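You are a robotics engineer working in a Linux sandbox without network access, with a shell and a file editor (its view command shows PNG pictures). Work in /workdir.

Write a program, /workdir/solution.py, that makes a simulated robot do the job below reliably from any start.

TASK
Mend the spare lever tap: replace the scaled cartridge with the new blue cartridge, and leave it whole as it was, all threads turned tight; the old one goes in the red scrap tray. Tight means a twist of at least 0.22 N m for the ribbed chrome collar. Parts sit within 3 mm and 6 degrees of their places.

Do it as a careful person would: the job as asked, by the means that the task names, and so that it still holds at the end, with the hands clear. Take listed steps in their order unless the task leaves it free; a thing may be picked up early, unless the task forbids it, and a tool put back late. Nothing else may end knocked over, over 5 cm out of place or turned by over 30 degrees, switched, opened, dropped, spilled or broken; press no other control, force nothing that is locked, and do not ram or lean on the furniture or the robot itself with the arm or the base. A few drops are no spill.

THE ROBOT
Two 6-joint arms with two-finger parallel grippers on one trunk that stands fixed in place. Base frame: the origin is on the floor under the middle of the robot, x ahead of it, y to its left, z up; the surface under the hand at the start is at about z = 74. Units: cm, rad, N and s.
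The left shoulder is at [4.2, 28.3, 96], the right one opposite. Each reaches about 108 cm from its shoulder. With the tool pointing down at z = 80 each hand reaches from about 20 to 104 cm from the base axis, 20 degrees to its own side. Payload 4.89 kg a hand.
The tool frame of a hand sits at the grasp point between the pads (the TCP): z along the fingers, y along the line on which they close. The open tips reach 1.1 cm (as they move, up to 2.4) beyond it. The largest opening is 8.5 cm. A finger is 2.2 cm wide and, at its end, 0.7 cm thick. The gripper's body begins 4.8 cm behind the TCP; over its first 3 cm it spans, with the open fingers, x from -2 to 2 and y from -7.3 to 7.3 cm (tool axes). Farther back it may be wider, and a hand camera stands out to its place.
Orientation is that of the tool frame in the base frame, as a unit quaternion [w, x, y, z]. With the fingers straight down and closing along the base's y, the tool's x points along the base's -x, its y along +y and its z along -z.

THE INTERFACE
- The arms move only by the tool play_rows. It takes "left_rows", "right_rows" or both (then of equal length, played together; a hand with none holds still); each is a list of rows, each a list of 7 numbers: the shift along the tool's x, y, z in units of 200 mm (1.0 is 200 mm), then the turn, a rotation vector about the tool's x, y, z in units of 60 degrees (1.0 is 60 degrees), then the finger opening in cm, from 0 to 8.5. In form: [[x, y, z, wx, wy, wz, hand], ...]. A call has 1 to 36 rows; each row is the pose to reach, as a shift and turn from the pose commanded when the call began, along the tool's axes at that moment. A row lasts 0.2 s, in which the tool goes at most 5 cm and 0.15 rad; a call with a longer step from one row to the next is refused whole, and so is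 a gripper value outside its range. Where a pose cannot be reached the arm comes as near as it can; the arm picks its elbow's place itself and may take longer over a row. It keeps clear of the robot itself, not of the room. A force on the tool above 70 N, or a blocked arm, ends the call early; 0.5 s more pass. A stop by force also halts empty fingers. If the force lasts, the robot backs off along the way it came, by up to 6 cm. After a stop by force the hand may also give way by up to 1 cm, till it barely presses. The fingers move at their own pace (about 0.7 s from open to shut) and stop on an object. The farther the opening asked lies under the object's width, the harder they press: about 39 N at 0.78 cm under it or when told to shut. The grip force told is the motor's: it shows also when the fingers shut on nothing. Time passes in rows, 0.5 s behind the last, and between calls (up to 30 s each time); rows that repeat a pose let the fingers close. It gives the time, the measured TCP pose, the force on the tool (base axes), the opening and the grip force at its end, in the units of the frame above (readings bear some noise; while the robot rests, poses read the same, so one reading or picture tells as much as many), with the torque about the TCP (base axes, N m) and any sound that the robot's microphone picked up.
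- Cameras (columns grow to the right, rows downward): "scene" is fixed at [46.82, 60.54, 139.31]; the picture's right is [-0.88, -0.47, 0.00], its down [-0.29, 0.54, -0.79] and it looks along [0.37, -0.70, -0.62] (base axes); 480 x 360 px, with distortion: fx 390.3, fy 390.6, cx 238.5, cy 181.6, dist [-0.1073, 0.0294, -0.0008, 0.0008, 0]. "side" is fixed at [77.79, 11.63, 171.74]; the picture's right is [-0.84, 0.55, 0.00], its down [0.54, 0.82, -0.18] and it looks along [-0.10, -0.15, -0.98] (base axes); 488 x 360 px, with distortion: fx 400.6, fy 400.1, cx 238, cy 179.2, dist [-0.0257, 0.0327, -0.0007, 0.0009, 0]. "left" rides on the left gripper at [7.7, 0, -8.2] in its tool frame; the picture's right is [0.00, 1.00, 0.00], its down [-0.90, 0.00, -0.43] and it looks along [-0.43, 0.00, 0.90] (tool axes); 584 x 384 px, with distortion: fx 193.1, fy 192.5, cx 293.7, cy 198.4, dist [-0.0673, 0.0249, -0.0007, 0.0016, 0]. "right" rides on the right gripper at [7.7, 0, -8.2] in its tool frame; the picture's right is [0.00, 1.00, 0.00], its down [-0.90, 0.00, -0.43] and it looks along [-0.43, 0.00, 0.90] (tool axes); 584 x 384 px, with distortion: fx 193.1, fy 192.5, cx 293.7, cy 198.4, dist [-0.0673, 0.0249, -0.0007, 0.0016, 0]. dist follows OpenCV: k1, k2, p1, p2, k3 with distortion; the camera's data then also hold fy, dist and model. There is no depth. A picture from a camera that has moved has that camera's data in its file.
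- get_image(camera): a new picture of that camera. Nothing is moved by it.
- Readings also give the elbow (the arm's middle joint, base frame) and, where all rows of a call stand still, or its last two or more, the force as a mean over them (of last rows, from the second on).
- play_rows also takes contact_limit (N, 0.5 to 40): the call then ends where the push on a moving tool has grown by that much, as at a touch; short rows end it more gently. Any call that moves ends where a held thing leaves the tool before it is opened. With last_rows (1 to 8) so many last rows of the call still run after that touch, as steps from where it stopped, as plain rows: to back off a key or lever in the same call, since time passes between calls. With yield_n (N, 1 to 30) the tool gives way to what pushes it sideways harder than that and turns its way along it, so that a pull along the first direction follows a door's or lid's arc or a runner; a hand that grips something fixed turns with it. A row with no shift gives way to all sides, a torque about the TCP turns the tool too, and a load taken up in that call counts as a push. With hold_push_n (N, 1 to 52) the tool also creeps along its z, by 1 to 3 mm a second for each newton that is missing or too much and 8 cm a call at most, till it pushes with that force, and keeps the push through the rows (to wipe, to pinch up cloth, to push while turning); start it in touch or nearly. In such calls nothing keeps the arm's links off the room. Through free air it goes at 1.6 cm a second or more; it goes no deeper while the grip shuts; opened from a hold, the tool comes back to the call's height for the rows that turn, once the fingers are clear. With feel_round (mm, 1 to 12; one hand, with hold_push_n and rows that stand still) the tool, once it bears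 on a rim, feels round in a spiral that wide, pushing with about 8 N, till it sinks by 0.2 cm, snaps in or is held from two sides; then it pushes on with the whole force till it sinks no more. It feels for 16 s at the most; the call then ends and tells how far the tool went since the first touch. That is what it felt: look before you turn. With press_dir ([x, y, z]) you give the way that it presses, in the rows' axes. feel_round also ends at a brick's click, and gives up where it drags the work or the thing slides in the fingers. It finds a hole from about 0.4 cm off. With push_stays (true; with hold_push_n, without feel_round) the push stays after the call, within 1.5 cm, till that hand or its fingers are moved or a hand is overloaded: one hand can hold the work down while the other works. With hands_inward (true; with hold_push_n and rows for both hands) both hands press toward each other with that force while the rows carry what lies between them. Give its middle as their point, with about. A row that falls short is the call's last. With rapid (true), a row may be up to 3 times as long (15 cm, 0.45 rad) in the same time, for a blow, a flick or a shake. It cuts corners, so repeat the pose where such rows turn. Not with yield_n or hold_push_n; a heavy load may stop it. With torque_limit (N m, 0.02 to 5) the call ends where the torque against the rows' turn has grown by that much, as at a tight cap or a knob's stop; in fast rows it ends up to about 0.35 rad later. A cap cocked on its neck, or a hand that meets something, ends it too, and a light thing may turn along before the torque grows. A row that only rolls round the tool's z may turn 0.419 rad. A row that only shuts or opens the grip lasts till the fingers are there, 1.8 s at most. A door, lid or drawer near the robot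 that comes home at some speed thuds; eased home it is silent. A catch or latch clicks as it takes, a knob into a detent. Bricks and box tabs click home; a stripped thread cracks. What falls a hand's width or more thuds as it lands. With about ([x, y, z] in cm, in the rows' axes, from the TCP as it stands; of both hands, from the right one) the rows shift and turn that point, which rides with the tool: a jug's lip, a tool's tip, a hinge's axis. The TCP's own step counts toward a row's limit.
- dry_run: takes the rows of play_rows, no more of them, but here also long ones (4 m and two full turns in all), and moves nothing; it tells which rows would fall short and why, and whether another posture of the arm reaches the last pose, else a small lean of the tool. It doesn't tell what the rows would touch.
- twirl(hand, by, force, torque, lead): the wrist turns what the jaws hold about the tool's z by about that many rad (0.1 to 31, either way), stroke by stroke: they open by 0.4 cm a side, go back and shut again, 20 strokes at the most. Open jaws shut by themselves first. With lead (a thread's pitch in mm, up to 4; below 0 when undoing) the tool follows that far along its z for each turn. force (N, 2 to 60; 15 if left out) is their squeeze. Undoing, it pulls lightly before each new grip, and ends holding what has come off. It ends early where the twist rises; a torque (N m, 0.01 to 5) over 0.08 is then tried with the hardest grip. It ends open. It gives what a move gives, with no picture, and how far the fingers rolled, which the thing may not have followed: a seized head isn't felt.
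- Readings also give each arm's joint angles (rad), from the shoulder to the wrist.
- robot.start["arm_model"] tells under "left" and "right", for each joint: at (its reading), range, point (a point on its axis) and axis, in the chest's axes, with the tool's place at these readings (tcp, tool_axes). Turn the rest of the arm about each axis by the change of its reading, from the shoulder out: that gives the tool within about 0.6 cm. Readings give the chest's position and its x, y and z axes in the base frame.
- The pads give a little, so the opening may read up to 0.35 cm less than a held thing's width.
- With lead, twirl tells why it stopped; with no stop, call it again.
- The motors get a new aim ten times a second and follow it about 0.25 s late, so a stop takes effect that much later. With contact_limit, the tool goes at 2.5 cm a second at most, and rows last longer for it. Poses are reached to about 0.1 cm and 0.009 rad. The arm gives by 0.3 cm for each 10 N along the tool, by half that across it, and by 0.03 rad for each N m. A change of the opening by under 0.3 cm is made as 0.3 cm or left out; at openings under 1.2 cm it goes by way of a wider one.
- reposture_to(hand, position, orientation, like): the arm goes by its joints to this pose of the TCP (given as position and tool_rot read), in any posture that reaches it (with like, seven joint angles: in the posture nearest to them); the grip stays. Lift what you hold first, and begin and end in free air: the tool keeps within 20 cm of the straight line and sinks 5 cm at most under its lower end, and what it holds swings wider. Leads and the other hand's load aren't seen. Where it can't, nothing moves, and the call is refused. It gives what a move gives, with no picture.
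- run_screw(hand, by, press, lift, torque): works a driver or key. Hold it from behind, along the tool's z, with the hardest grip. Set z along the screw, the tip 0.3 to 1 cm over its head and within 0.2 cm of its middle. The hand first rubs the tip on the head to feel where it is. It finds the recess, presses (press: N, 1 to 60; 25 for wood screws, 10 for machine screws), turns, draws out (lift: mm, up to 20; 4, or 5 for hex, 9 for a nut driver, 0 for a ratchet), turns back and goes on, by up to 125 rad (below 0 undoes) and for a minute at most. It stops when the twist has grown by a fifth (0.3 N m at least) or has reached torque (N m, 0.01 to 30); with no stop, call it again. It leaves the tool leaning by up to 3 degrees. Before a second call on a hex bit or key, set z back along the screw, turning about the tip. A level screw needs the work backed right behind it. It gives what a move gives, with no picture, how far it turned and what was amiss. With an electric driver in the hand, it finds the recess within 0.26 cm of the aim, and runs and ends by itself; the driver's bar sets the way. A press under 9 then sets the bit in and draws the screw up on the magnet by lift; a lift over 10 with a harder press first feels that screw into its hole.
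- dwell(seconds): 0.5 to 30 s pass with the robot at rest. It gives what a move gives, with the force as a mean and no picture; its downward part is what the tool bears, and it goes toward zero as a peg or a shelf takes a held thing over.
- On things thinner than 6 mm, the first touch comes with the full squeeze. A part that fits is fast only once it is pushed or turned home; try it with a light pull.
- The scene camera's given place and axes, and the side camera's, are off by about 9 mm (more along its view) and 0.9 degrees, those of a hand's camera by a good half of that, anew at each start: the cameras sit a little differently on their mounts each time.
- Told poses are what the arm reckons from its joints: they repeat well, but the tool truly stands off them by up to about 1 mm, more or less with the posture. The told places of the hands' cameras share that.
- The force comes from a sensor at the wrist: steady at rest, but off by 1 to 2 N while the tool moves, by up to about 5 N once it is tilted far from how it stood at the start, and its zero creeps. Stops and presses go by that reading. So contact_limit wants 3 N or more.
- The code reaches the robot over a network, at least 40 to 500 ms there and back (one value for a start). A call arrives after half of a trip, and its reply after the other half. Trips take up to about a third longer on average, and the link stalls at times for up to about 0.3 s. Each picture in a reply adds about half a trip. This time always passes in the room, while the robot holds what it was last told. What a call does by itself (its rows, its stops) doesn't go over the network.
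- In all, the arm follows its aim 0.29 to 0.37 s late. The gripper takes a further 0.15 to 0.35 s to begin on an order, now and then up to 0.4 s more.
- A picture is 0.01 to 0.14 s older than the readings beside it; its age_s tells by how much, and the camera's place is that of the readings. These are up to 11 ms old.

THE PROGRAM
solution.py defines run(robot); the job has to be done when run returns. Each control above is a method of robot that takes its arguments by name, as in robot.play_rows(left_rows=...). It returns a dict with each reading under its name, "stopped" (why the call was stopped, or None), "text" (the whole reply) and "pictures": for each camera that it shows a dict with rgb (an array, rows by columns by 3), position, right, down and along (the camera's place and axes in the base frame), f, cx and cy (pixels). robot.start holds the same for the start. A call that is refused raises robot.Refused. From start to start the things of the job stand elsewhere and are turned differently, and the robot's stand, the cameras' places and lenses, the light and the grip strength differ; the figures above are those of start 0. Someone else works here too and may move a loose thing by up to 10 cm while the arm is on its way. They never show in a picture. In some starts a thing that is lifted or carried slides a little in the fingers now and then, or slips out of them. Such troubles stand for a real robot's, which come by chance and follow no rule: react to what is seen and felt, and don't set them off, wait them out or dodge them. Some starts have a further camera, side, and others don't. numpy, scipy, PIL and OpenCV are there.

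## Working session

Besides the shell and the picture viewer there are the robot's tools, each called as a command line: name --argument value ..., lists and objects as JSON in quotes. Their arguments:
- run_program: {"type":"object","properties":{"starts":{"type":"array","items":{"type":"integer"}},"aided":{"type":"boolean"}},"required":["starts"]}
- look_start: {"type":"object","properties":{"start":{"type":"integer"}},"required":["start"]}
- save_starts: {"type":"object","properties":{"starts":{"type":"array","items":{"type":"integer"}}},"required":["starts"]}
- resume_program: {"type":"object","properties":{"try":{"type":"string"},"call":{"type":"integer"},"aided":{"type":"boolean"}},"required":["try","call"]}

Start 0 reads:
time: 0.0
left_position: [59.2, 21.52, 105.21]
left_tool_rot: [0.0, 0.0, 1.0, 0.0]
left_ft_force: [0.1, -0.2, -0.1]
left_wrist_torque: [0.03, 0.02, 0.0]
left_width: 8.51
left_gripper_force: 0.0
left_joint angles: [0.129, 0.169, 0.0, 1.62, 1.789, 1.571, 0.129]
left_elbow: [13.01, 40.4, 137.89]
right_position: [53.17, -17.72, 104.82]
right_tool_rot: [0.0, 0.001, 1.0, 0.0]
right_ft_force: [0.2, -0.2, -0.2]
right_wrist_torque: [0.03, 0.02, 0.01]
right_width: 8.51
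right_gripper_force: 0.1
right_joint angles: [0.22, 0.077, 0.0, 1.735, 1.81, 1.569, 0.22]
right_elbow: [9.0, -40.6, 138.4]
chest position: [-0.01, 0.01, 95.99]
chest axes: [[1.0, -0.0002, 0.0], [0.0002, 1.0, 0.0], [0.0, 0.0, 1.0]]
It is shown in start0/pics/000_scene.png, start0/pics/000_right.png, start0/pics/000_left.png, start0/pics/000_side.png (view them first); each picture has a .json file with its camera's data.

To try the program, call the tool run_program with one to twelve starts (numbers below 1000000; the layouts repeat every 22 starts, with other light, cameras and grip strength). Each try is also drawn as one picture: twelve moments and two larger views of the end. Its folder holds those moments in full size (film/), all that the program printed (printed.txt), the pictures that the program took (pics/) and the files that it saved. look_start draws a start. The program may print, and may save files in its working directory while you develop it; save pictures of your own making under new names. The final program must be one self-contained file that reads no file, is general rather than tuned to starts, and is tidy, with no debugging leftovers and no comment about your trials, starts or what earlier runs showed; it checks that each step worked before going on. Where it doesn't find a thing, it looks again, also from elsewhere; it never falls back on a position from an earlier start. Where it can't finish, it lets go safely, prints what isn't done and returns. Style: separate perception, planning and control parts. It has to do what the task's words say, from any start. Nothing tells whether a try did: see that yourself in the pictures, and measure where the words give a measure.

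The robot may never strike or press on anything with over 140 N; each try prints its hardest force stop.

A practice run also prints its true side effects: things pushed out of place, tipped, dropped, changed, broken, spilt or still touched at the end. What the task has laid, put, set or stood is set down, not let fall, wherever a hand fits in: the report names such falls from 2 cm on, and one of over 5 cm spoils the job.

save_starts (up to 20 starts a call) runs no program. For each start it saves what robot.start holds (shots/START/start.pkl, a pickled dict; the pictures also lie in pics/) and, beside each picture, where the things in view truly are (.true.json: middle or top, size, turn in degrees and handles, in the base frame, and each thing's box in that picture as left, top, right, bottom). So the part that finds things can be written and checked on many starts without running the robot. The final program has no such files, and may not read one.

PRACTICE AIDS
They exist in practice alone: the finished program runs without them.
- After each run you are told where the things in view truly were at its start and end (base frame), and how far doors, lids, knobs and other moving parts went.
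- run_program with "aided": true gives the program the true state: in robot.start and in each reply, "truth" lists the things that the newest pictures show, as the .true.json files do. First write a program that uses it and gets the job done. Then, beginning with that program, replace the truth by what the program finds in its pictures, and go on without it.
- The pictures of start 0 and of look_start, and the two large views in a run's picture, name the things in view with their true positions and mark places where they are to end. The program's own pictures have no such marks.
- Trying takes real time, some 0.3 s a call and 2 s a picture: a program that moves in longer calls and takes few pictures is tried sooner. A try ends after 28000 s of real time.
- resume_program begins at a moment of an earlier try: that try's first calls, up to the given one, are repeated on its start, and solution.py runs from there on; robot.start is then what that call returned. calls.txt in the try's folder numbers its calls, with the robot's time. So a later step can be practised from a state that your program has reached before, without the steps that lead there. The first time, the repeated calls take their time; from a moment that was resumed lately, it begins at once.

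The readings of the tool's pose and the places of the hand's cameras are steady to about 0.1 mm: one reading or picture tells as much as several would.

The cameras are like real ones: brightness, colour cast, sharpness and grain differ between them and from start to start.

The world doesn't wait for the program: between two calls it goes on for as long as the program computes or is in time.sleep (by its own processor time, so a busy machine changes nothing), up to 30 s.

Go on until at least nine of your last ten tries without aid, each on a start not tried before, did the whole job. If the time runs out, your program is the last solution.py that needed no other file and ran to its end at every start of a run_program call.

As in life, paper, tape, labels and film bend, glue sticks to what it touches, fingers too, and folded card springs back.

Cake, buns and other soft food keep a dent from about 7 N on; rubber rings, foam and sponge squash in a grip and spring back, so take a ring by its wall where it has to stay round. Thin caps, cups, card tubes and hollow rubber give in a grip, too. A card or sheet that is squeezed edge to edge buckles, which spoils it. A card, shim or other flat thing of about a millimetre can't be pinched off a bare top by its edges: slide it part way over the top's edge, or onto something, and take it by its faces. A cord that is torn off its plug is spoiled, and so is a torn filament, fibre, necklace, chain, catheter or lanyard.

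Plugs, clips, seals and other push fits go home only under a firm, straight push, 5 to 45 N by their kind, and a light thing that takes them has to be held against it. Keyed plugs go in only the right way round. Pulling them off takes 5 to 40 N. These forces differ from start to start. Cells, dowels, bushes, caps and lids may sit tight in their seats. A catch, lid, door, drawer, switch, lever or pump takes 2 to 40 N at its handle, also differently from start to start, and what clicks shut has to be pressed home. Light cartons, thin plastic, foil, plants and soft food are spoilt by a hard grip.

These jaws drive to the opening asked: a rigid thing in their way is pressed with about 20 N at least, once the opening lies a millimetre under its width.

```bash
cd /workdir; ls -laR . | head -50; cat start0/pics/*.json; nproc; free -g; python3 -c "import numpy, scipy, cv2, PIL; print(numpy.__version__, scipy.__version__, cv2.__version__, PIL.__version__)"; python3 --version
```

```text
.:
total 16
drwxr-xr-x  4 agent agent 4096 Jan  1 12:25 .
drwxr-xr-x 22 root  root  4096 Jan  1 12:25 ..
drwxr-xr-x  2 agent agent 4096 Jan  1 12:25 pics
drwxr-xr-x  3 agent agent 4096 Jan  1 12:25 start0

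./pics:
total 8
drwxr-xr-x 2 agent agent 4096 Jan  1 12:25 .
drwxr-xr-x 4 agent agent 4096 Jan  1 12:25 ..

./start0:
total 12
drwxr-xr-x 3 agent agent 4096 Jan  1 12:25 .
drwxr-xr-x 4 agent agent 4096 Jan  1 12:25 ..
drwxr-xr-x 2 agent agent 4096 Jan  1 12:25 pics

./start0/pics:
total 1160
drwxr-xr-x 2 agent agent   4096 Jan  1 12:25 .
drwxr-xr-x 3 agent agent   4096 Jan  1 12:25 ..
-rw-r--r-- 1 agent agent    271 Jan  1  1970 000_left.json
-rw-r--r-- 1 agent agent 328844 Jan  1  1970 000_left.png
-rw-r--r-- 1 agent agent    273 Jan  1  1970 000_right.json
-rw-r--r-- 1 agent agent 314198 Jan  1  1970 000_right.png
-rw-r--r-- 1 agent agent    275 Jan  1  1970 000_scene.json
-rw-r--r-- 1 agent agent 252446 Jan  1  1970 000_scene.png
-rw-r--r-- 1 agent agent    272 Jan  1  1970 000_side.json
-rw-r--r-- 1 agent agent 260762 Jan  1  1970 000_side.png
{"position": [51.65, 21.52, 113.33], "right": [-0.0001, 1.0, 0.0003], "down": [0.903, -0.0001, 0.4296], "along": [0.4296, 0.0003, -0.903], "f": 193.1, "cx": 293.7, "cy": 198.4, "fy": 192.5, "dist": [-0.0673, 0.0249, -0.0007, 0.0016, 0], "model": "radial", "age_s": 0.026}{"position": [45.46, -17.69, 112.95], "right": [0.0009, 1.0, 0.0016], "down": [0.9031, -0.0015, 0.4295], "along": [0.4295, 0.0012, -0.9031], "f": 193.1, "cx": 293.7, "cy": 198.4, "fy": 192.5, "dist": [-0.0673, 0.0249, -0.0007, 0.0016, 0], "model": "radial", "age_s": 0.017}{"position": [46.82, 60.54, 139.31], "right": [-0.8846, -0.4664, 0.0], "down": [-0.2872, 0.5447, -0.7879], "along": [0.3675, -0.697, -0.6158], "f": 390.3, "cx": 238.5, "cy": 181.6, "fy": 390.6, "dist": [-0.1073, 0.0294, -0.0008, 0.0008, 0], "model": "radial", "age_s": 0.114}{"position": [77.79, 11.63, 171.74], "right": [-0.8365, 0.548, 0.0], "down": [0.539, 0.8227, -0.1806], "along": [-0.099, -0.1511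, -0.9836], "f": 400.6, "cx": 238.0, "cy": 179.2, "fy": 400.1, "dist": [-0.0257, 0.0327, -0.0007, 0.0009, 0], "model": "radial", "age_s": 0.123}2
               total        used        free      shared  buff/cache   available
Mem:               3           0           3           0           0           3
Swap:              0           0           0
2.3.5 1.16.1 4.12.0 12.3.0
Python 3.13.15
```

View /workdir/start0/pics/000_scene.png

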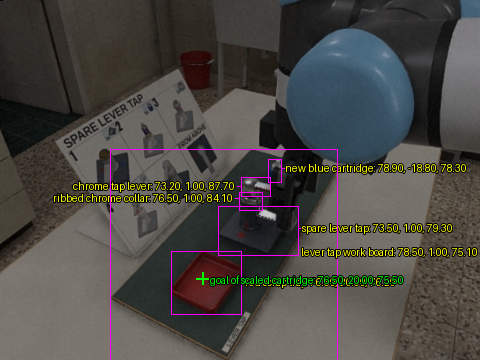

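View /workdir/start0/pics/000_right.png

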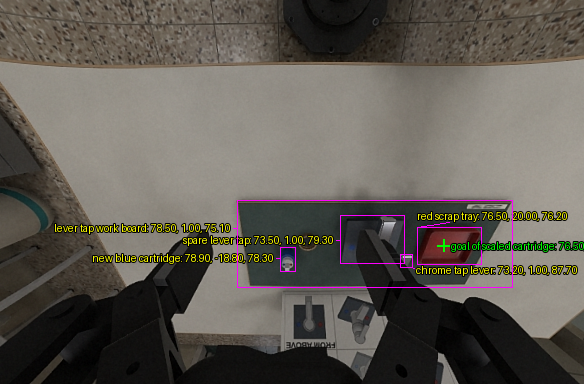

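View /workdir/start0/pics/000_left.png

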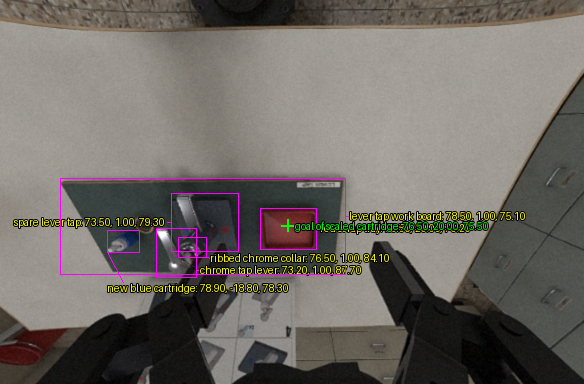

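View /workdir/start0/pics/000_side.png

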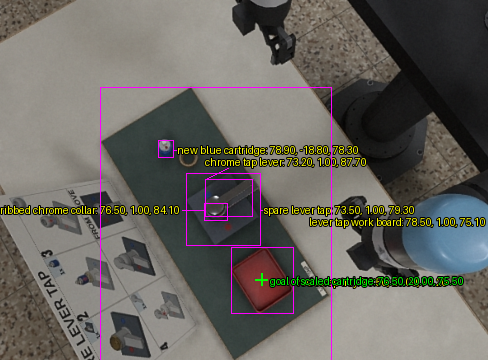

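save_starts --starts '[0,1,2,3,4,5,6,7,8,9,10,11,12,13,14,15,16,17,18,19]'

```text
shots/0: start.pkl, pics/000_scene.true.json, pics/000_right.true.json, pics/000_left.true.json, pics/000_side.true.json
shots/1: start.pkl, pics/000_scene.true.json, pics/000_right.true.json, pics/000_left.true.json, pics/000_side.true.json
shots/2: start.pkl, pics/000_scene.true.json, pics/000_right.true.json, pics/000_left.true.json, pics/000_side.true.json
shots/3: start.pkl, pics/000_scene.true.json, pics/000_right.true.json, pics/000_left.true.json, pics/000_side.true.json
shots/4: start.pkl, pics/000_scene.true.json, pics/000_right.true.json, pics/000_left.true.json, pics/000_side.true.json
shots/5: start.pkl, pics/000_scene.true.json, pics/000_right.true.json, pics/000_left.true.json, pics/000_side.true.json
shots/6: start.pkl, pics/000_scene.true.json, pics/000_right.true.json, pics/000_left.true.json, pics/000_side.true.json
shots/7: start.pkl, pics/000_scene.true.json, pics/000_right.true.json, pics/000_left.true.json, pics/000_side.true.json
shots/8: start.pkl, pics/000_scene.true.json, pics/000_right.true.json, pics/000_left.true.json, pics/000_side.true.json
shots/9: start.pkl, pics/000_scene.true.json, pics/000_right.true.json, pics/000_left.true.json, pics/000_side.true.json
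shots/10: start.pkl, pics/000_scene.true.json, pics/000_right.true.json, pics/000_left.true.json, pics/000_side.true.json
shots/11: start.pkl, pics/000_scene.true.json, pics/000_right.true.json, pics/000_left.true.json, pics/000_side.true.json
shots/12: start.pkl, pics/000_scene.true.json, pics/000_right.true.json, pics/000_left.true.json, pics/000_side.true.json
shots/13: start.pkl, pics/000_scene.true.json, pics/000_right.true.json, pics/000_left.true.json, pics/000_side.true.json
shots/14: start.pkl, pics/000_scene.true.json, pics/000_right.true.json, pics/000_left.true.json, pics/000_side.true.json
shots/15: start.pkl, pics/000_scene.true.json, pics/000_right.true.json, pics/000_left.true.json, pics/000_side.true.json
shots/16: start.pkl, pics/000_scene.true.json, pics/000_right.true.json, pics/000_left.true.json, pics/000_side.true.json
shots/17: start.pkl, pics/000_scene.true.json, pics/000_right.true.json, pics/000_left.true.json, pics/000_side.true.json
shots/18: start.pkl, pics/000_scene.true.json, pics/000_right.true.json, pics/000_left.true.json, pics/000_side.true.json
shots/19: start.pkl, pics/000_scene.true.json, pics/000_right.true.json, pics/000_left.true.json, pics/000_side.true.json
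```

```bash
cd /workdir; ls shots/0 shots/0/pics; cat shots/0/pics/000_scene.true.json; echo; cat shots/0/pics/000_left.true.json; python3 -c "
import pickle
d=pickle.load(open('shots/0/start.pkl','rb'))
for k,v in d.items():
    if k!='pictures': print(k, ':', v)
print({k:list(v.keys()) for k,v in d['pictures'].items()})
"
```

```text
shots/0:
pics
start.pkl

shots/0/pics:
000_left.json
000_left.png
000_left.true.json
000_right.json
000_right.png
000_right.true.json
000_scene.json
000_scene.png
000_scene.true.json
000_side.json
000_side.png
000_side.true.json
{"time_s": 0.0, "things": [{"name": "new blue cartridge", "centre": [78.9, -18.8, 78.3], "size": [3.5, 3.4, 6.7], "yaw": -91.0, "tilt": 8, "foot_top_z": [74.8, 81.9], "box": [268, 159, 281, 182]}, {"name": "ribbed chrome collar", "centre": [76.5, 1.0, 84.1], "size": [5.0, 5.0, 2.8], "yaw": -90.0, "tilt": 0, "foot_top_z": [82.7, 85.5], "box": [239, 192, 262, 210]}, {"name": "chrome tap lever", "centre": [73.2, 1.0, 87.7], "size": [4.2, 10.9, 3.1], "yaw": -90.0, "tilt": 0, "foot_top_z": [86.2, 89.2], "box": [241, 177, 270, 196]}, {"name": "scrap tray", "top": [76.5, 20.0, 75.5], "size": [11.4, 9.4], "yaw": -90.0}, {"name": "red scrap tray", "centre": [76.5, 20.0, 76.2], "size": [12.0, 10.0, 2.2], "yaw": -90.0, "tilt": 0, "foot_top_z": [75.1, 77.3], "box": [171, 251, 241, 314]}, {"name": "spare lever tap", "centre": [73.5, 1.0, 79.3], "size": [13.0, 15.9, 8.5], "yaw": -90.0, "tilt": 0, "foot_top_z": [75.1, 83.6], "box": [218, 206, 298, 255]}, {"name": "lever tap work board", "centre": [78.5, 1.0, 75.1], "size": [62.0, 27.0, 2.2], "yaw": -90.0, "tilt": 0, "foot_top_z": [74.0, 76.2], "box": [110, 149, 337, 360]}]}
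{"time_s": 0.0, "things": [{"name": "new blue cartridge", "centre": [78.9, -18.8, 78.3], "size": [3.5, 3.4, 6.7], "yaw": -91.0, "tilt": 8, "foot_top_z": [74.8, 81.9], "box": [107, 230, 139, 252]}, {"name": "ribbed chrome collar", "centre": [76.5, 1.0, 84.1], "size": [5.0, 5.0, 2.8], "yaw": -90.0, "tilt": 0, "foot_top_z": [82.7, 85.5], "box": [178, 237, 206, 257]}, {"name": "chrome tap lever", "centre": [73.2, 1.0, 87.7], "size": [4.2, 10.9, 3.1], "yaw": -90.0, "tilt": 0, "foot_top_z": [86.2, 89.2], "box": [156, 228, 196, 277]}, {"name": "scrap tray", "top": [76.5, 20.0, 75.5], "size": [11.4, 9.4], "yaw": -90.0}, {"name": "red scrap tray", "centre": [76.5, 20.0, 76.2], "size": [12.0, 10.0, 2.2], "yaw": -90.0, "tilt": 0, "foot_top_z": [75.1, 77.3], "box": [260, 208, 316, 249]}, {"name": "spare lever tap", "centre": [73.5, 1.0, 79.3], "size": [13.0, 15.9, 8.5], "yaw": -90.0, "tilt": 0, "foot_top_z": [75.1, 83.6], "box": [171, 193, 238, 251]}, {"name": "lever tap work board", "centre": [78.5, 1.0, 75.1], "size": [62.0, 27.0, 2.2], "yaw": -90.0, "tilt": 0, "foot_top_z": [74.0, 76.2], "box": [60, 178, 345, 274]}]}stopped : None
text : time: 0.0
left_position: [59.2, 21.52, 105.21]
left_tool_rot: [0.0, 0.0, 1.0, 0.0]
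left_ft_force: [0.1, -0.2, -0.1]
left_wrist_torque: [0.03, 0.02, 0.0]
left_width: 8.51
left_gripper_force: 0.0
left_joint angles: [0.129, 0.169, 0.0, 1.62, 1.789, 1.571, 0.129]
left_elbow: [13.01, 40.4, 137.89]
right_position: [53.17, -17.72, 104.82]
right_tool_rot: [0.0, 0.001, 1.0, 0.0]
right_ft_force: [0.2, -0.2, -0.2]
right_wrist_torque: [0.03, 0.02, 0.01]
right_width: 8.51
right_gripper_force: 0.1
right_joint angles: [0.22, 0.077, 0.0, 1.735, 1.81, 1.569, 0.22]
right_elbow: [9.0, -40.6, 138.4]
chest position: [-0.01, 0.01, 95.99]
chest axes: [[1.0, -0.0002, 0.0], [0.0002, 1.0, 0.0], [0.0, 0.0, 1.0]]
time : 0.0
left_position : [59.2, 21.52, 105.21]
left_tool_rot : [0.0, 0.0, 1.0, 0.0]
left_ft_force : [0.1, -0.2, -0.1]
left_wrist_torque : [0.03, 0.02, 0.0]
left_width : 8.51
left_gripper_force : 0.0
left_joint angles : [0.129, 0.169, 0.0, 1.62, 1.789, 1.571, 0.129]
left_elbow : [13.01, 40.4, 137.89]
right_position : [53.17, -17.72, 104.82]
right_tool_rot : [0.0, 0.001, 1.0, 0.0]
right_ft_force : [0.2, -0.2, -0.2]
right_wrist_torque : [0.03, 0.02, 0.01]
right_width : 8.51
right_gripper_force : 0.1
right_joint angles : [0.22, 0.077, 0.0, 1.735, 1.81, 1.569, 0.22]
right_elbow : [9.0, -40.6, 138.4]
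chest position : [-0.01, 0.01, 95.99]
chest axes : [[1.0, -0.0002, 0.0], [0.0002, 1.0, 0.0], [0.0, 0.0, 1.0]]
arm_model : {'left': {'at': [0.1295, 0.16877, 0.00017, 1.61984, 1.78861, 1.57027, 0.12933], 'range': [[-2.96706, 2.96706], [-1.65806, 1.95477], [0.0, 0.0], [0.03491, 2.86234], [-1.15192, 4.76475], [-2.96706, 2.96706], [-3.05433, 3.05433]], 'point': [[6.0, 42.0, 0.0], [4.22, 28.32, 0.0], [4.22, 28.32, 0.0], [12.99, 40.38, 41.9], [50.94, 35.44, 33.43], [49.3, 22.84, 33.43], [59.21, 21.55, 23.42]], 'axis': [[0.0, 0.0, -1.0], [0.1292, 0.9916, 0.0], [0.0, 0.0, 0.0], [0.1292, 0.9916, 0.0], [-0.1292, -0.9916, 0.0], [0.9916, -0.1292, -0.0001], [0.0002, 0.0006, 1.0]], 'slides': [False, False, False, False, False, False, False], 'tcp': [59.21, 21.54, 9.22], 'tool_axes': [[-1.0, 0.0002, 0.0002], [0.0002, 1.0, -0.0006], [-0.0002, -0.0006, -1.0]]}, 'right': {'at': [0.21956, 0.07697, 0.0, 1.73433, 1.81078, 1.56992, 0.22061], 'range': [[-2.96706, 2.96706], [-1.65806, 1.95477], [0.0, 0.0], [0.03491, 2.86234], [-1.15192, 4.76475], [-2.96706, 2.96706], [-3.05433, 3.05433]], 'point': [[6.0, -42.0, 0.0], [2.99, -28.53, 0.0], [2.99, -28.53, 0.0], [9.03, -40.61, 42.37], [46.19, -32.32, 33.04], [43.43, -19.92, 33.04], [53.18, -17.74, 23.03]], 'axis': [[0.0, 0.0, 1.0], [-0.2177, 0.976, 0.0], [0.0, 0.0, 0.0], [-0.2177, 0.976, 0.0], [0.2177, -0.976, 0.0], [-0.976, -0.2177, 0.0005], [-0.0007, 0.0008, -1.0]], 'slides': [False, False, False, False, False, False, False], 'tcp': [53.17, -17.72, 8.83], 'tool_axes': [[-1.0, 0.0012, 0.0007], [0.0012, 1.0, 0.0008], [-0.0007, 0.0008, -1.0]]}}
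{'scene': ['position', 'right', 'down', 'along', 'f', 'cx', 'cy', 'fy', 'dist', 'model', 'age_s', 'rgb'], 'right': ['position', 'right', 'down', 'along', 'f', 'cx', 'cy', 'fy', 'dist', 'model', 'age_s', 'rgb'], 'left': ['position', 'right', 'down', 'along', 'f', 'cx', 'cy', 'fy', 'dist', 'model', 'age_s', 'rgb'], 'side': ['position', 'right', 'down', 'along', 'f', 'cx', 'cy', 'fy', 'dist', 'model', 'age_s', 'rgb']}
```

save_starts --starts '[20,21]'

```text
shots/20: start.pkl, pics/000_scene.true.json, pics/000_right.true.json, pics/000_left.true.json, pics/000_side.true.json
shots/21: start.pkl, pics/000_scene.true.json, pics/000_right.true.json, pics/000_left.true.json, pics/000_side.true.json
```

```bash
cd /workdir; python3 -c "
import pickle, json, glob
for s in range(22):
    d=pickle.load(open(f'shots/{s}/start.pkl','rb'))
    th={}
    for f in glob.glob(f'shots/{s}/pics/*.true.json'):
        for t in json.load(open(f))['things']: th[t['name']]=t
    print('==',s, list(d['pictures'].keys()), d['left_position'], d['right_position'], d['chest position'])
    for k in sorted(th):
        t=th[k]
        print('   ',k, t.get('centre',t.get('top')), t['size'], t['yaw'], t.get('tilt'), t.get('foot_top_z'))
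"
```

```text
== 0 ['scene', 'right', 'left', 'side'] [59.2, 21.52, 105.21] [53.17, -17.72, 104.82] [-0.01, 0.01, 95.99]
    chrome tap lever [73.2, 1.0, 87.7] [4.2, 10.9, 3.1] -90.0 0 [86.2, 89.2]
    lever tap work board [78.5, 1.0, 75.1] [62.0, 27.0, 2.2] -90.0 0 [74.0, 76.2]
    new blue cartridge [78.9, -18.8, 78.3] [3.5, 3.4, 6.7] -91.0 8 [74.8, 81.9]
    red scrap tray [76.5, 20.0, 76.2] [12.0, 10.0, 2.2] -90.0 0 [75.1, 77.3]
    ribbed chrome collar [76.5, 1.0, 84.1] [5.0, 5.0, 2.8] -90.0 0 [82.7, 85.5]
    scrap tray [76.5, 20.0, 75.5] [11.4, 9.4] -90.0 None None
    spare lever tap [73.5, 1.0, 79.3] [13.0, 15.9, 8.5] -90.0 0 [75.1, 83.6]
== 1 ['scene', 'right', 'left', 'side'] [54.16, 14.49, 106.29] [53.38, -34.98, 110.17] [0.0, -0.0, 96.0]
    chrome tap lever [73.1, -9.0, 87.7] [4.2, 10.9, 3.1] -90.0 0 [86.2, 89.2]
    new blue cartridge [82.1, -28.2, 78.3] [3.5, 3.4, 6.7] -110.0 8 [74.8, 81.9]
    red scrap tray [76.5, 10.0, 76.2] [12.0, 10.0, 2.2] -90.0 0 [75.1, 77.3]
    ribbed chrome collar [76.5, -9.0, 84.1] [5.0, 5.0, 2.8] -90.0 0 [82.7, 85.5]
    scrap tray [76.5, 10.0, 75.5] [11.4, 9.4] -90.0 None None
    spare lever tap [73.5, -9.0, 79.3] [13.0, 15.9, 8.5] -90.0 0 [75.1, 83.6]
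== 2 ['scene', 'right', 'left', 'side'] [60.27, 36.0, 105.71] [63.22, -26.24, 105.28] [-0.0, 0.0, 95.98]
    chrome tap lever [78.2, 6.0, 87.7] [4.2, 10.9, 3.1] -90.0 0 [86.2, 89.2]
    new blue cartridge [90.8, -4.4, 78.3] [3.5, 3.4, 6.7] 31.0 8 [74.8, 81.9]
    red scrap tray [81.5, 25.0, 76.2] [12.0, 10.0, 2.2] -90.0 0 [75.1, 77.3]
    ribbed chrome collar [81.5, 6.0, 84.1] [5.0, 5.0, 2.8] -90.0 0 [82.7, 85.5]
    scrap tray [81.5, 25.0, 75.5] [11.4, 9.4] -90.0 None None
== 3 ['scene', 'right', 'left', 'side'] [58.22, 24.34, 109.65] [61.71, -18.81, 109.85] [0.01, -0.02, 96.0]
    chrome tap lever [83.2, 6.0, 87.7] [4.2, 10.9, 3.1] -90.0 0 [86.2, 89.2]
    new blue cartridge [85.8, -4.6, 78.3] [3.5, 3.4, 6.7] -21.0 8 [74.8, 81.9]
    red scrap tray [86.5, 25.0, 76.2] [12.0, 10.0, 2.2] -90.0 0 [75.1, 77.3]
    ribbed chrome collar [86.5, 6.0, 84.1] [5.0, 5.0, 2.8] -90.0 0 [82.7, 85.5]
    scrap tray [86.5, 25.0, 75.5] [11.4, 9.4] -90.0 None None
== 4 ['scene', 'right', 'left', 'side'] [53.05, 18.16, 109.78] [64.93, -24.64, 110.1] [0.01, 0.01, 95.98]
    chrome tap lever [83.1, -4.0, 87.7] [4.2, 10.9, 3.1] -90.0 0 [86.2, 89.2]
    new blue cartridge [91.6, -16.7, 78.3] [3.5, 3.4, 6.7] -39.0 8 [74.8, 81.9]
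    ribbed chrome collar [86.5, -4.0, 84.1] [5.0, 5.0, 2.8] -90.0 0 [82.7, 85.5]
    scrap tray [86.5, 15.0, 75.5] [11.4, 9.4] -90.0 None None
    spare lever tap [83.5, -4.0, 79.3] [13.0, 15.9, 8.5] -90.0 0 [75.1, 83.6]
== 5 ['scene', 'right', 'left', 'side'] [57.39, 30.76, 109.47] [53.2, -17.48, 111.82] [-0.0, -0.01, 96.0]
    chrome tap lever [73.2, 1.0, 87.7] [4.2, 10.9, 3.1] -90.0 0 [86.2, 89.2]
    new blue cartridge [79.6, -15.9, 78.3] [3.5, 3.4, 6.7] 178.0 8 [74.8, 81.9]
    red scrap tray [76.5, 20.0, 76.2] [12.0, 10.0, 2.2] -90.0 0 [75.1, 77.3]
    ribbed chrome collar [76.5, 1.0, 84.1] [5.0, 5.0, 2.8] -90.0 0 [82.7, 85.5]
    scrap tray [76.5, 20.0, 75.5] [11.4, 9.4] -90.0 None None
    spare lever tap [73.5, 1.0, 79.3] [13.0, 15.9, 8.5] -90.0 0 [75.1, 83.6]
== 6 ['scene', 'right', 'left', 'side'] [53.78, 25.44, 106.02] [48.9, -27.41, 112.33] [-0.02, 0.02, 96.0]
    chrome tap lever [83.1, -4.0, 87.7] [4.2, 10.9, 3.1] -90.0 0 [86.2, 89.2]
    new blue cartridge [95.1, -12.5, 78.3] [3.5, 3.4, 6.7] -127.0 8 [74.8, 81.9]
    ribbed chrome collar [86.5, -4.0, 84.1] [5.0, 5.0, 2.8] -90.0 0 [82.7, 85.5]
    scrap tray [86.5, 15.0, 75.5] [11.4, 9.4] -90.0 None None
== 7 ['scene', 'right', 'left', 'side'] [62.33, 15.52, 104.27] [56.64, -30.45, 114.14] [0.01, 0.01, 96.0]
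    chrome tap lever [83.1, -9.0, 87.7] [4.2, 10.9, 3.1] -90.0 0 [86.2, 89.2]
    new blue cartridge [92.3, -27.7, 78.3] [3.5, 3.4, 6.7] -95.0 8 [74.8, 81.9]
    red scrap tray [86.5, 10.0, 76.2] [12.0, 10.0, 2.2] -90.0 0 [75.1, 77.3]
    ribbed chrome collar [86.5, -9.0, 84.1] [5.0, 5.0, 2.8] -90.0 0 [82.7, 85.5]
    scrap tray [86.5, 10.0, 75.5] [11.4, 9.4] -90.0 None None
    spare lever tap [83.5, -9.0, 79.3] [13.0, 15.9, 8.5] -90.0 0 [75.1, 83.6]
== 8 ['scene', 'right', 'left', 'side'] [51.64, 21.76, 108.44] [55.98, -30.28, 109.7] [0.0, -0.01, 96.0]
    chrome tap lever [78.1, -9.0, 87.7] [4.2, 10.9, 3.1] -90.0 0 [86.2, 89.2]
    new blue cartridge [90.1, -11.6, 78.3] [3.5, 3.4, 6.7] 2.0 8 [74.8, 81.9]
    ribbed chrome collar [81.5, -9.0, 84.1] [5.0, 5.0, 2.8] -90.0 0 [82.7, 85.5]
    scrap tray [81.5, 10.0, 75.5] [11.4, 9.4] -90.0 None None
== 9 ['scene', 'right', 'left', 'side'] [50.88, 23.59, 110.19] [62.31, -22.07, 109.17] [0.0, 0.03, 96.0]
    chrome tap lever [83.1, -4.0, 87.7] [4.2, 10.9, 3.1] -90.0 0 [86.2, 89.2]
    new blue cartridge [96.3, -7.9, 78.3] [3.5, 3.4, 6.7] 30.0 8 [74.8, 81.9]
    ribbed chrome collar [86.5, -4.0, 84.1] [5.0, 5.0, 2.8] -90.0 0 [82.7, 85.5]
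    scrap tray [86.5, 15.0, 75.5] [11.4, 9.4] -90.0 None None
    spare lever tap [83.5, -4.0, 79.3] [13.0, 15.9, 8.5] -90.0 0 [75.1, 83.6]
== 10 ['scene', 'right', 'left', 'side'] [59.57, 32.46, 108.22] [62.52, -24.57, 111.37] [-0.0, -0.0, 96.0]
    chrome tap lever [73.2, 1.0, 87.7] [4.2, 10.9, 3.1] -90.0 0 [86.2, 89.2]
    new blue cartridge [86.3, -5.1, 78.3] [3.5, 3.4, 6.7] 30.0 8 [74.8, 81.9]
    red scrap tray [76.5, 20.0, 76.2] [12.0, 10.0, 2.2] -90.0 0 [75.1, 77.3]
    ribbed chrome collar [76.5, 1.0, 84.1] [5.0, 5.0, 2.8] -90.0 0 [82.7, 85.5]
    scrap tray [76.5, 20.0, 75.5] [11.4, 9.4] -90.0 None None
    spare lever tap [73.5, 1.0, 79.3] [13.0, 15.9, 8.5] -90.0 0 [75.1, 83.6]
== 11 ['scene', 'right', 'left', 'side'] [56.34, 21.1, 103.93] [52.0, -20.91, 113.37] [-0.01, -0.0, 96.02]
    chrome tap lever [78.1, -4.0, 87.7] [4.2, 10.9, 3.1] -90.0 0 [86.2, 89.2]
    new blue cartridge [88.5, -21.5, 78.3] [3.5, 3.4, 6.7] -17.0 8 [74.8, 81.9]
    red scrap tray [81.5, 15.0, 76.2] [12.0, 10.0, 2.2] -90.0 0 [75.1, 77.3]
    ribbed chrome collar [81.5, -4.0, 84.1] [5.0, 5.0, 2.8] -90.0 0 [82.7, 85.5]
    scrap tray [81.5, 15.0, 75.5] [11.4, 9.4] -90.0 None None
    spare lever tap [78.5, -4.0, 79.3] [13.0, 15.9, 8.5] -90.0 0 [75.1, 83.6]
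== 12 ['scene', 'right', 'left', 'side'] [58.31, 13.27, 107.03] [61.78, -34.22, 107.26] [0.0, 0.01, 96.01]
    chrome tap lever [78.1, -9.0, 87.7] [4.2, 10.9, 3.1] -90.0 0 [86.2, 89.2]
    new blue cartridge [86.8, -24.5, 78.3] [3.5, 3.4, 6.7] -14.0 8 [74.8, 81.9]
    red scrap tray [81.5, 10.0, 76.2] [12.0, 10.0, 2.2] -90.0 0 [75.1, 77.3]
    ribbed chrome collar [81.5, -9.0, 84.1] [5.0, 5.0, 2.8] -90.0 0 [82.7, 85.5]
    scrap tray [81.5, 10.0, 75.5] [11.4, 9.4] -90.0 None None
    spare lever tap [78.5, -9.0, 79.3] [13.0, 15.9, 8.5] -90.0 0 [75.1, 83.6]
== 13 ['scene', 'right', 'left', 'side'] [57.09, 27.13, 110.58] [65.56, -27.37, 108.75] [0.0, 0.01, 96.03]
    chrome tap lever [83.1, -4.0, 87.7] [4.2, 10.9, 3.1] -90.0 0 [86.2, 89.2]
    new blue cartridge [96.2, -8.5, 78.3] [3.5, 3.4, 6.7] 143.0 8 [74.8, 81.9]
    ribbed chrome collar [86.5, -4.0, 84.1] [5.0, 5.0, 2.8] -90.0 0 [82.7, 85.5]
    scrap tray [86.5, 15.0, 75.5] [11.4, 9.4] -90.0 None None
    spare lever tap [83.5, -4.0, 79.3] [13.0, 15.9, 8.5] -90.0 0 [75.1, 83.6]
== 14 ['scene', 'right', 'left', 'side'] [58.84, 20.13, 107.99] [51.2, -22.64, 114.14] [-0.01, -0.0, 95.99]
    chrome tap lever [78.1, -9.0, 87.7] [4.2, 10.9, 3.1] -90.0 0 [86.2, 89.2]
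    new blue cartridge [84.1, -28.3, 78.3] [3.5, 3.4, 6.7] 10.0 8 [74.8, 81.9]
    red scrap tray [81.5, 10.0, 76.2] [12.0, 10.0, 2.2] -90.0 0 [75.1, 77.3]
    ribbed chrome collar [81.5, -9.0, 84.1] [5.0, 5.0, 2.8] -90.0 0 [82.7, 85.5]
    scrap tray [81.5, 10.0, 75.5] [11.4, 9.4] -90.0 None None
== 15 ['scene', 'right', 'left', 'side'] [63.81, 22.38, 108.64] [61.24, -38.96, 112.7] [-0.01, -0.02, 96.03]
    chrome tap lever [83.1, -9.0, 87.7] [4.2, 10.9, 3.1] -90.0 0 [86.2, 89.2]
    new blue cartridge [92.1, -20.5, 78.3] [3.5, 3.4, 6.7] 148.0 8 [74.8, 81.9]
    red scrap tray [86.5, 10.0, 76.2] [12.0, 10.0, 2.2] -90.0 0 [75.1, 77.3]
    ribbed chrome collar [86.5, -9.0, 84.1] [5.0, 5.0, 2.8] -90.0 0 [82.7, 85.5]
    scrap tray [86.5, 10.0, 75.5] [11.4, 9.4] -90.0 None None
== 16 ['scene', 'right', 'left', 'side'] [55.14, 26.83, 110.55] [53.27, -17.47, 114.48] [0.0, -0.01, 96.01]
    chrome tap lever [76.8, 4.0, 87.7] [4.2, 10.9, 3.1] 90.0 0 [86.2, 89.2]
    lever tap leaflet [43.8, 7.2, 87.3] [42.0, 19.3, 26.5] 92.0 0 [74.0, 100.5]
    new blue cartridge [64.8, 13.2, 78.3] [3.5, 3.4, 6.7] 157.0 8 [74.8, 81.9]
    red scrap tray [73.5, -15.0, 76.2] [12.0, 10.0, 2.2] 90.0 0 [75.1, 77.3]
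    ribbed chrome collar [73.5, 4.0, 84.1] [5.0, 5.0, 2.8] 90.0 0 [82.7, 85.5]
    scrap tray [73.5, -15.0, 75.5] [11.4, 9.4] 90.0 None None
    spare lever tap [76.5, 4.0, 79.3] [13.0, 15.9, 8.5] 90.0 0 [75.1, 83.6]
== 17 ['scene', 'right', 'left', 'side'] [53.94, 15.18, 107.71] [57.86, -32.81, 105.49] [-0.01, 0.0, 96.0]
    chrome tap lever [73.1, -14.0, 87.7] [4.2, 10.9, 3.1] -90.0 0 [86.2, 89.2]
    lever tap work board [78.5, -14.0, 75.1] [62.0, 27.0, 2.2] -90.0 0 [74.0, 76.2]
    new blue cartridge [83.1, -35.0, 78.3] [3.5, 3.4, 6.7] -31.0 8 [74.8, 81.9]
    red scrap tray [76.5, 5.0, 76.2] [12.0, 10.0, 2.2] -90.0 0 [75.1, 77.3]
    ribbed chrome collar [76.5, -14.0, 84.1] [5.0, 5.0, 2.8] -90.0 0 [82.7, 85.5]
    scrap tray [76.5, 5.0, 75.5] [11.4, 9.4] -90.0 None None
    spare lever tap [73.5, -14.0, 79.3] [13.0, 15.9, 8.5] -90.0 0 [75.1, 83.6]
== 18 ['scene', 'right', 'left', 'side'] [54.09, 14.78, 107.36] [61.28, -27.0, 114.3] [0.02, 0.01, 96.0]
    chrome tap lever [73.1, -9.0, 87.7] [4.2, 10.9, 3.1] -90.0 0 [86.2, 89.2]
    new blue cartridge [79.6, -23.7, 78.3] [3.5, 3.4, 6.7] -113.0 8 [74.8, 81.9]
    red scrap tray [76.5, 10.0, 76.2] [12.0, 10.0, 2.2] -90.0 0 [75.1, 77.3]
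    ribbed chrome collar [76.5, -9.0, 84.1] [5.0, 5.0, 2.8] -90.0 0 [82.7, 85.5]
    scrap tray [76.5, 10.0, 75.5] [11.4, 9.4] -90.0 None None
    spare lever tap [73.5, -9.0, 79.3] [13.0, 15.9, 8.5] -90.0 0 [75.1, 83.6]
== 19 ['scene', 'right', 'left', 'side'] [48.44, 28.28, 113.6] [59.35, -15.83, 104.81] [0.0, -0.01, 96.0]
    chrome tap lever [73.2, 6.0, 87.7] [4.2, 10.9, 3.1] -90.0 0 [86.2, 89.2]
    lever tap work board [78.5, 6.0, 75.1] [62.0, 27.0, 2.2] -90.0 0 [74.0, 76.2]
    new blue cartridge [78.3, -5.1, 78.3] [3.5, 3.4, 6.7] 42.0 8 [74.8, 81.9]
    ribbed chrome collar [76.5, 6.0, 84.1] [5.0, 5.0, 2.8] -90.0 0 [82.7, 85.5]
    scrap tray [76.5, 25.0, 75.5] [11.4, 9.4] -90.0 None None
    spare lever tap [73.5, 6.0, 79.3] [13.0, 15.9, 8.5] -90.0 0 [75.1, 83.6]
== 20 ['scene', 'right', 'left', 'side'] [54.81, 11.56, 113.73] [58.36, -35.47, 104.94] [0.01, -0.01, 96.01]
    chrome tap lever [78.1, -9.0, 87.7] [4.2, 10.9, 3.1] -90.0 0 [86.2, 89.2]
    new blue cartridge [83.5, -20.8, 78.3] [3.5, 3.4, 6.7] 43.0 8 [74.8, 81.9]
    ribbed chrome collar [81.5, -9.0, 84.1] [5.0, 5.0, 2.8] -90.0 0 [82.7, 85.5]
    scrap tray [81.5, 10.0, 75.5] [11.4, 9.4] -90.0 None None
    spare lever tap [78.5, -9.0, 79.3] [13.0, 15.9, 8.5] -90.0 0 [75.1, 83.6]
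== 21 ['scene', 'right', 'left', 'side'] [65.67, 23.69, 107.12] [50.27, -24.84, 112.72] [0.01, -0.0, 96.01]
    chrome tap lever [73.2, 1.0, 87.7] [4.2, 10.9, 3.1] -90.0 0 [86.2, 89.2]
    lever tap work board [78.5, 1.0, 75.1] [62.0, 27.0, 2.2] -90.0 0 [74.0, 76.2]
    new blue cartridge [84.0, -15.9, 78.3] [3.5, 3.4, 6.7] 21.0 8 [74.8, 81.9]
    red scrap tray [76.5, 20.0, 76.2] [12.0, 10.0, 2.2] -90.0 0 [75.1, 77.3]
    ribbed chrome collar [76.5, 1.0, 84.1] [5.0, 5.0, 2.8] -90.0 0 [82.7, 85.5]
    scrap tray [76.5, 20.0, 75.5] [11.4, 9.4] -90.0 None None
    spare lever tap [73.5, 1.0, 79.3] [13.0, 15.9, 8.5] -90.0 0 [75.1, 83.6]
```

```bash
cd /workdir; mkdir -p v; cat > mont.py <<'E'
import sys, cv2, numpy as np
def mont(files, cols, out, scale=1.0, labels=None):
    ims=[cv2.imread(f) if isinstance(f,str) else f for f in files]
    ims=[cv2.resize(i,None,fx=scale,fy=scale,interpolation=cv2.INTER_CUBIC if scale>1 else cv2.INTER_AREA) for i in ims]
    h=max(i.shape[0] for i in ims); w=max(i.shape[1] for i in ims)
    rows=(len(ims)+cols-1)//cols
    M=np.zeros((rows*h,cols*w,3),np.uint8)
    for k,i in enumerate(ims):
        r,c=divmod(k,cols); M[r*h:r*h+i.shape[0],c*w:c*w+i.shape[1]]=i
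        cv2.putText(M,str(labels[k] if labels else k),(c*w+3,r*h+14),0,0.5,(0,255,255),1)
    cv2.imwrite(out,M)
if __name__=='__main__':
    mont(sys.argv[4:],int(sys.argv[2]),sys.argv[1],float(sys.argv[3]))
E
python3 mont.py v/scene.png 4 1 $(for i in 0 1 2 3 4 5 6 7 8 9 10 11; do echo shots/$i/pics/000_scene.png; done)
python3 mont.py v/scene2.png 4 1 $(for i in 12 13 14 15 16 17 18 19 20 21; do echo shots/$i/pics/000_scene.png; done)
```

```text
(no output)
```

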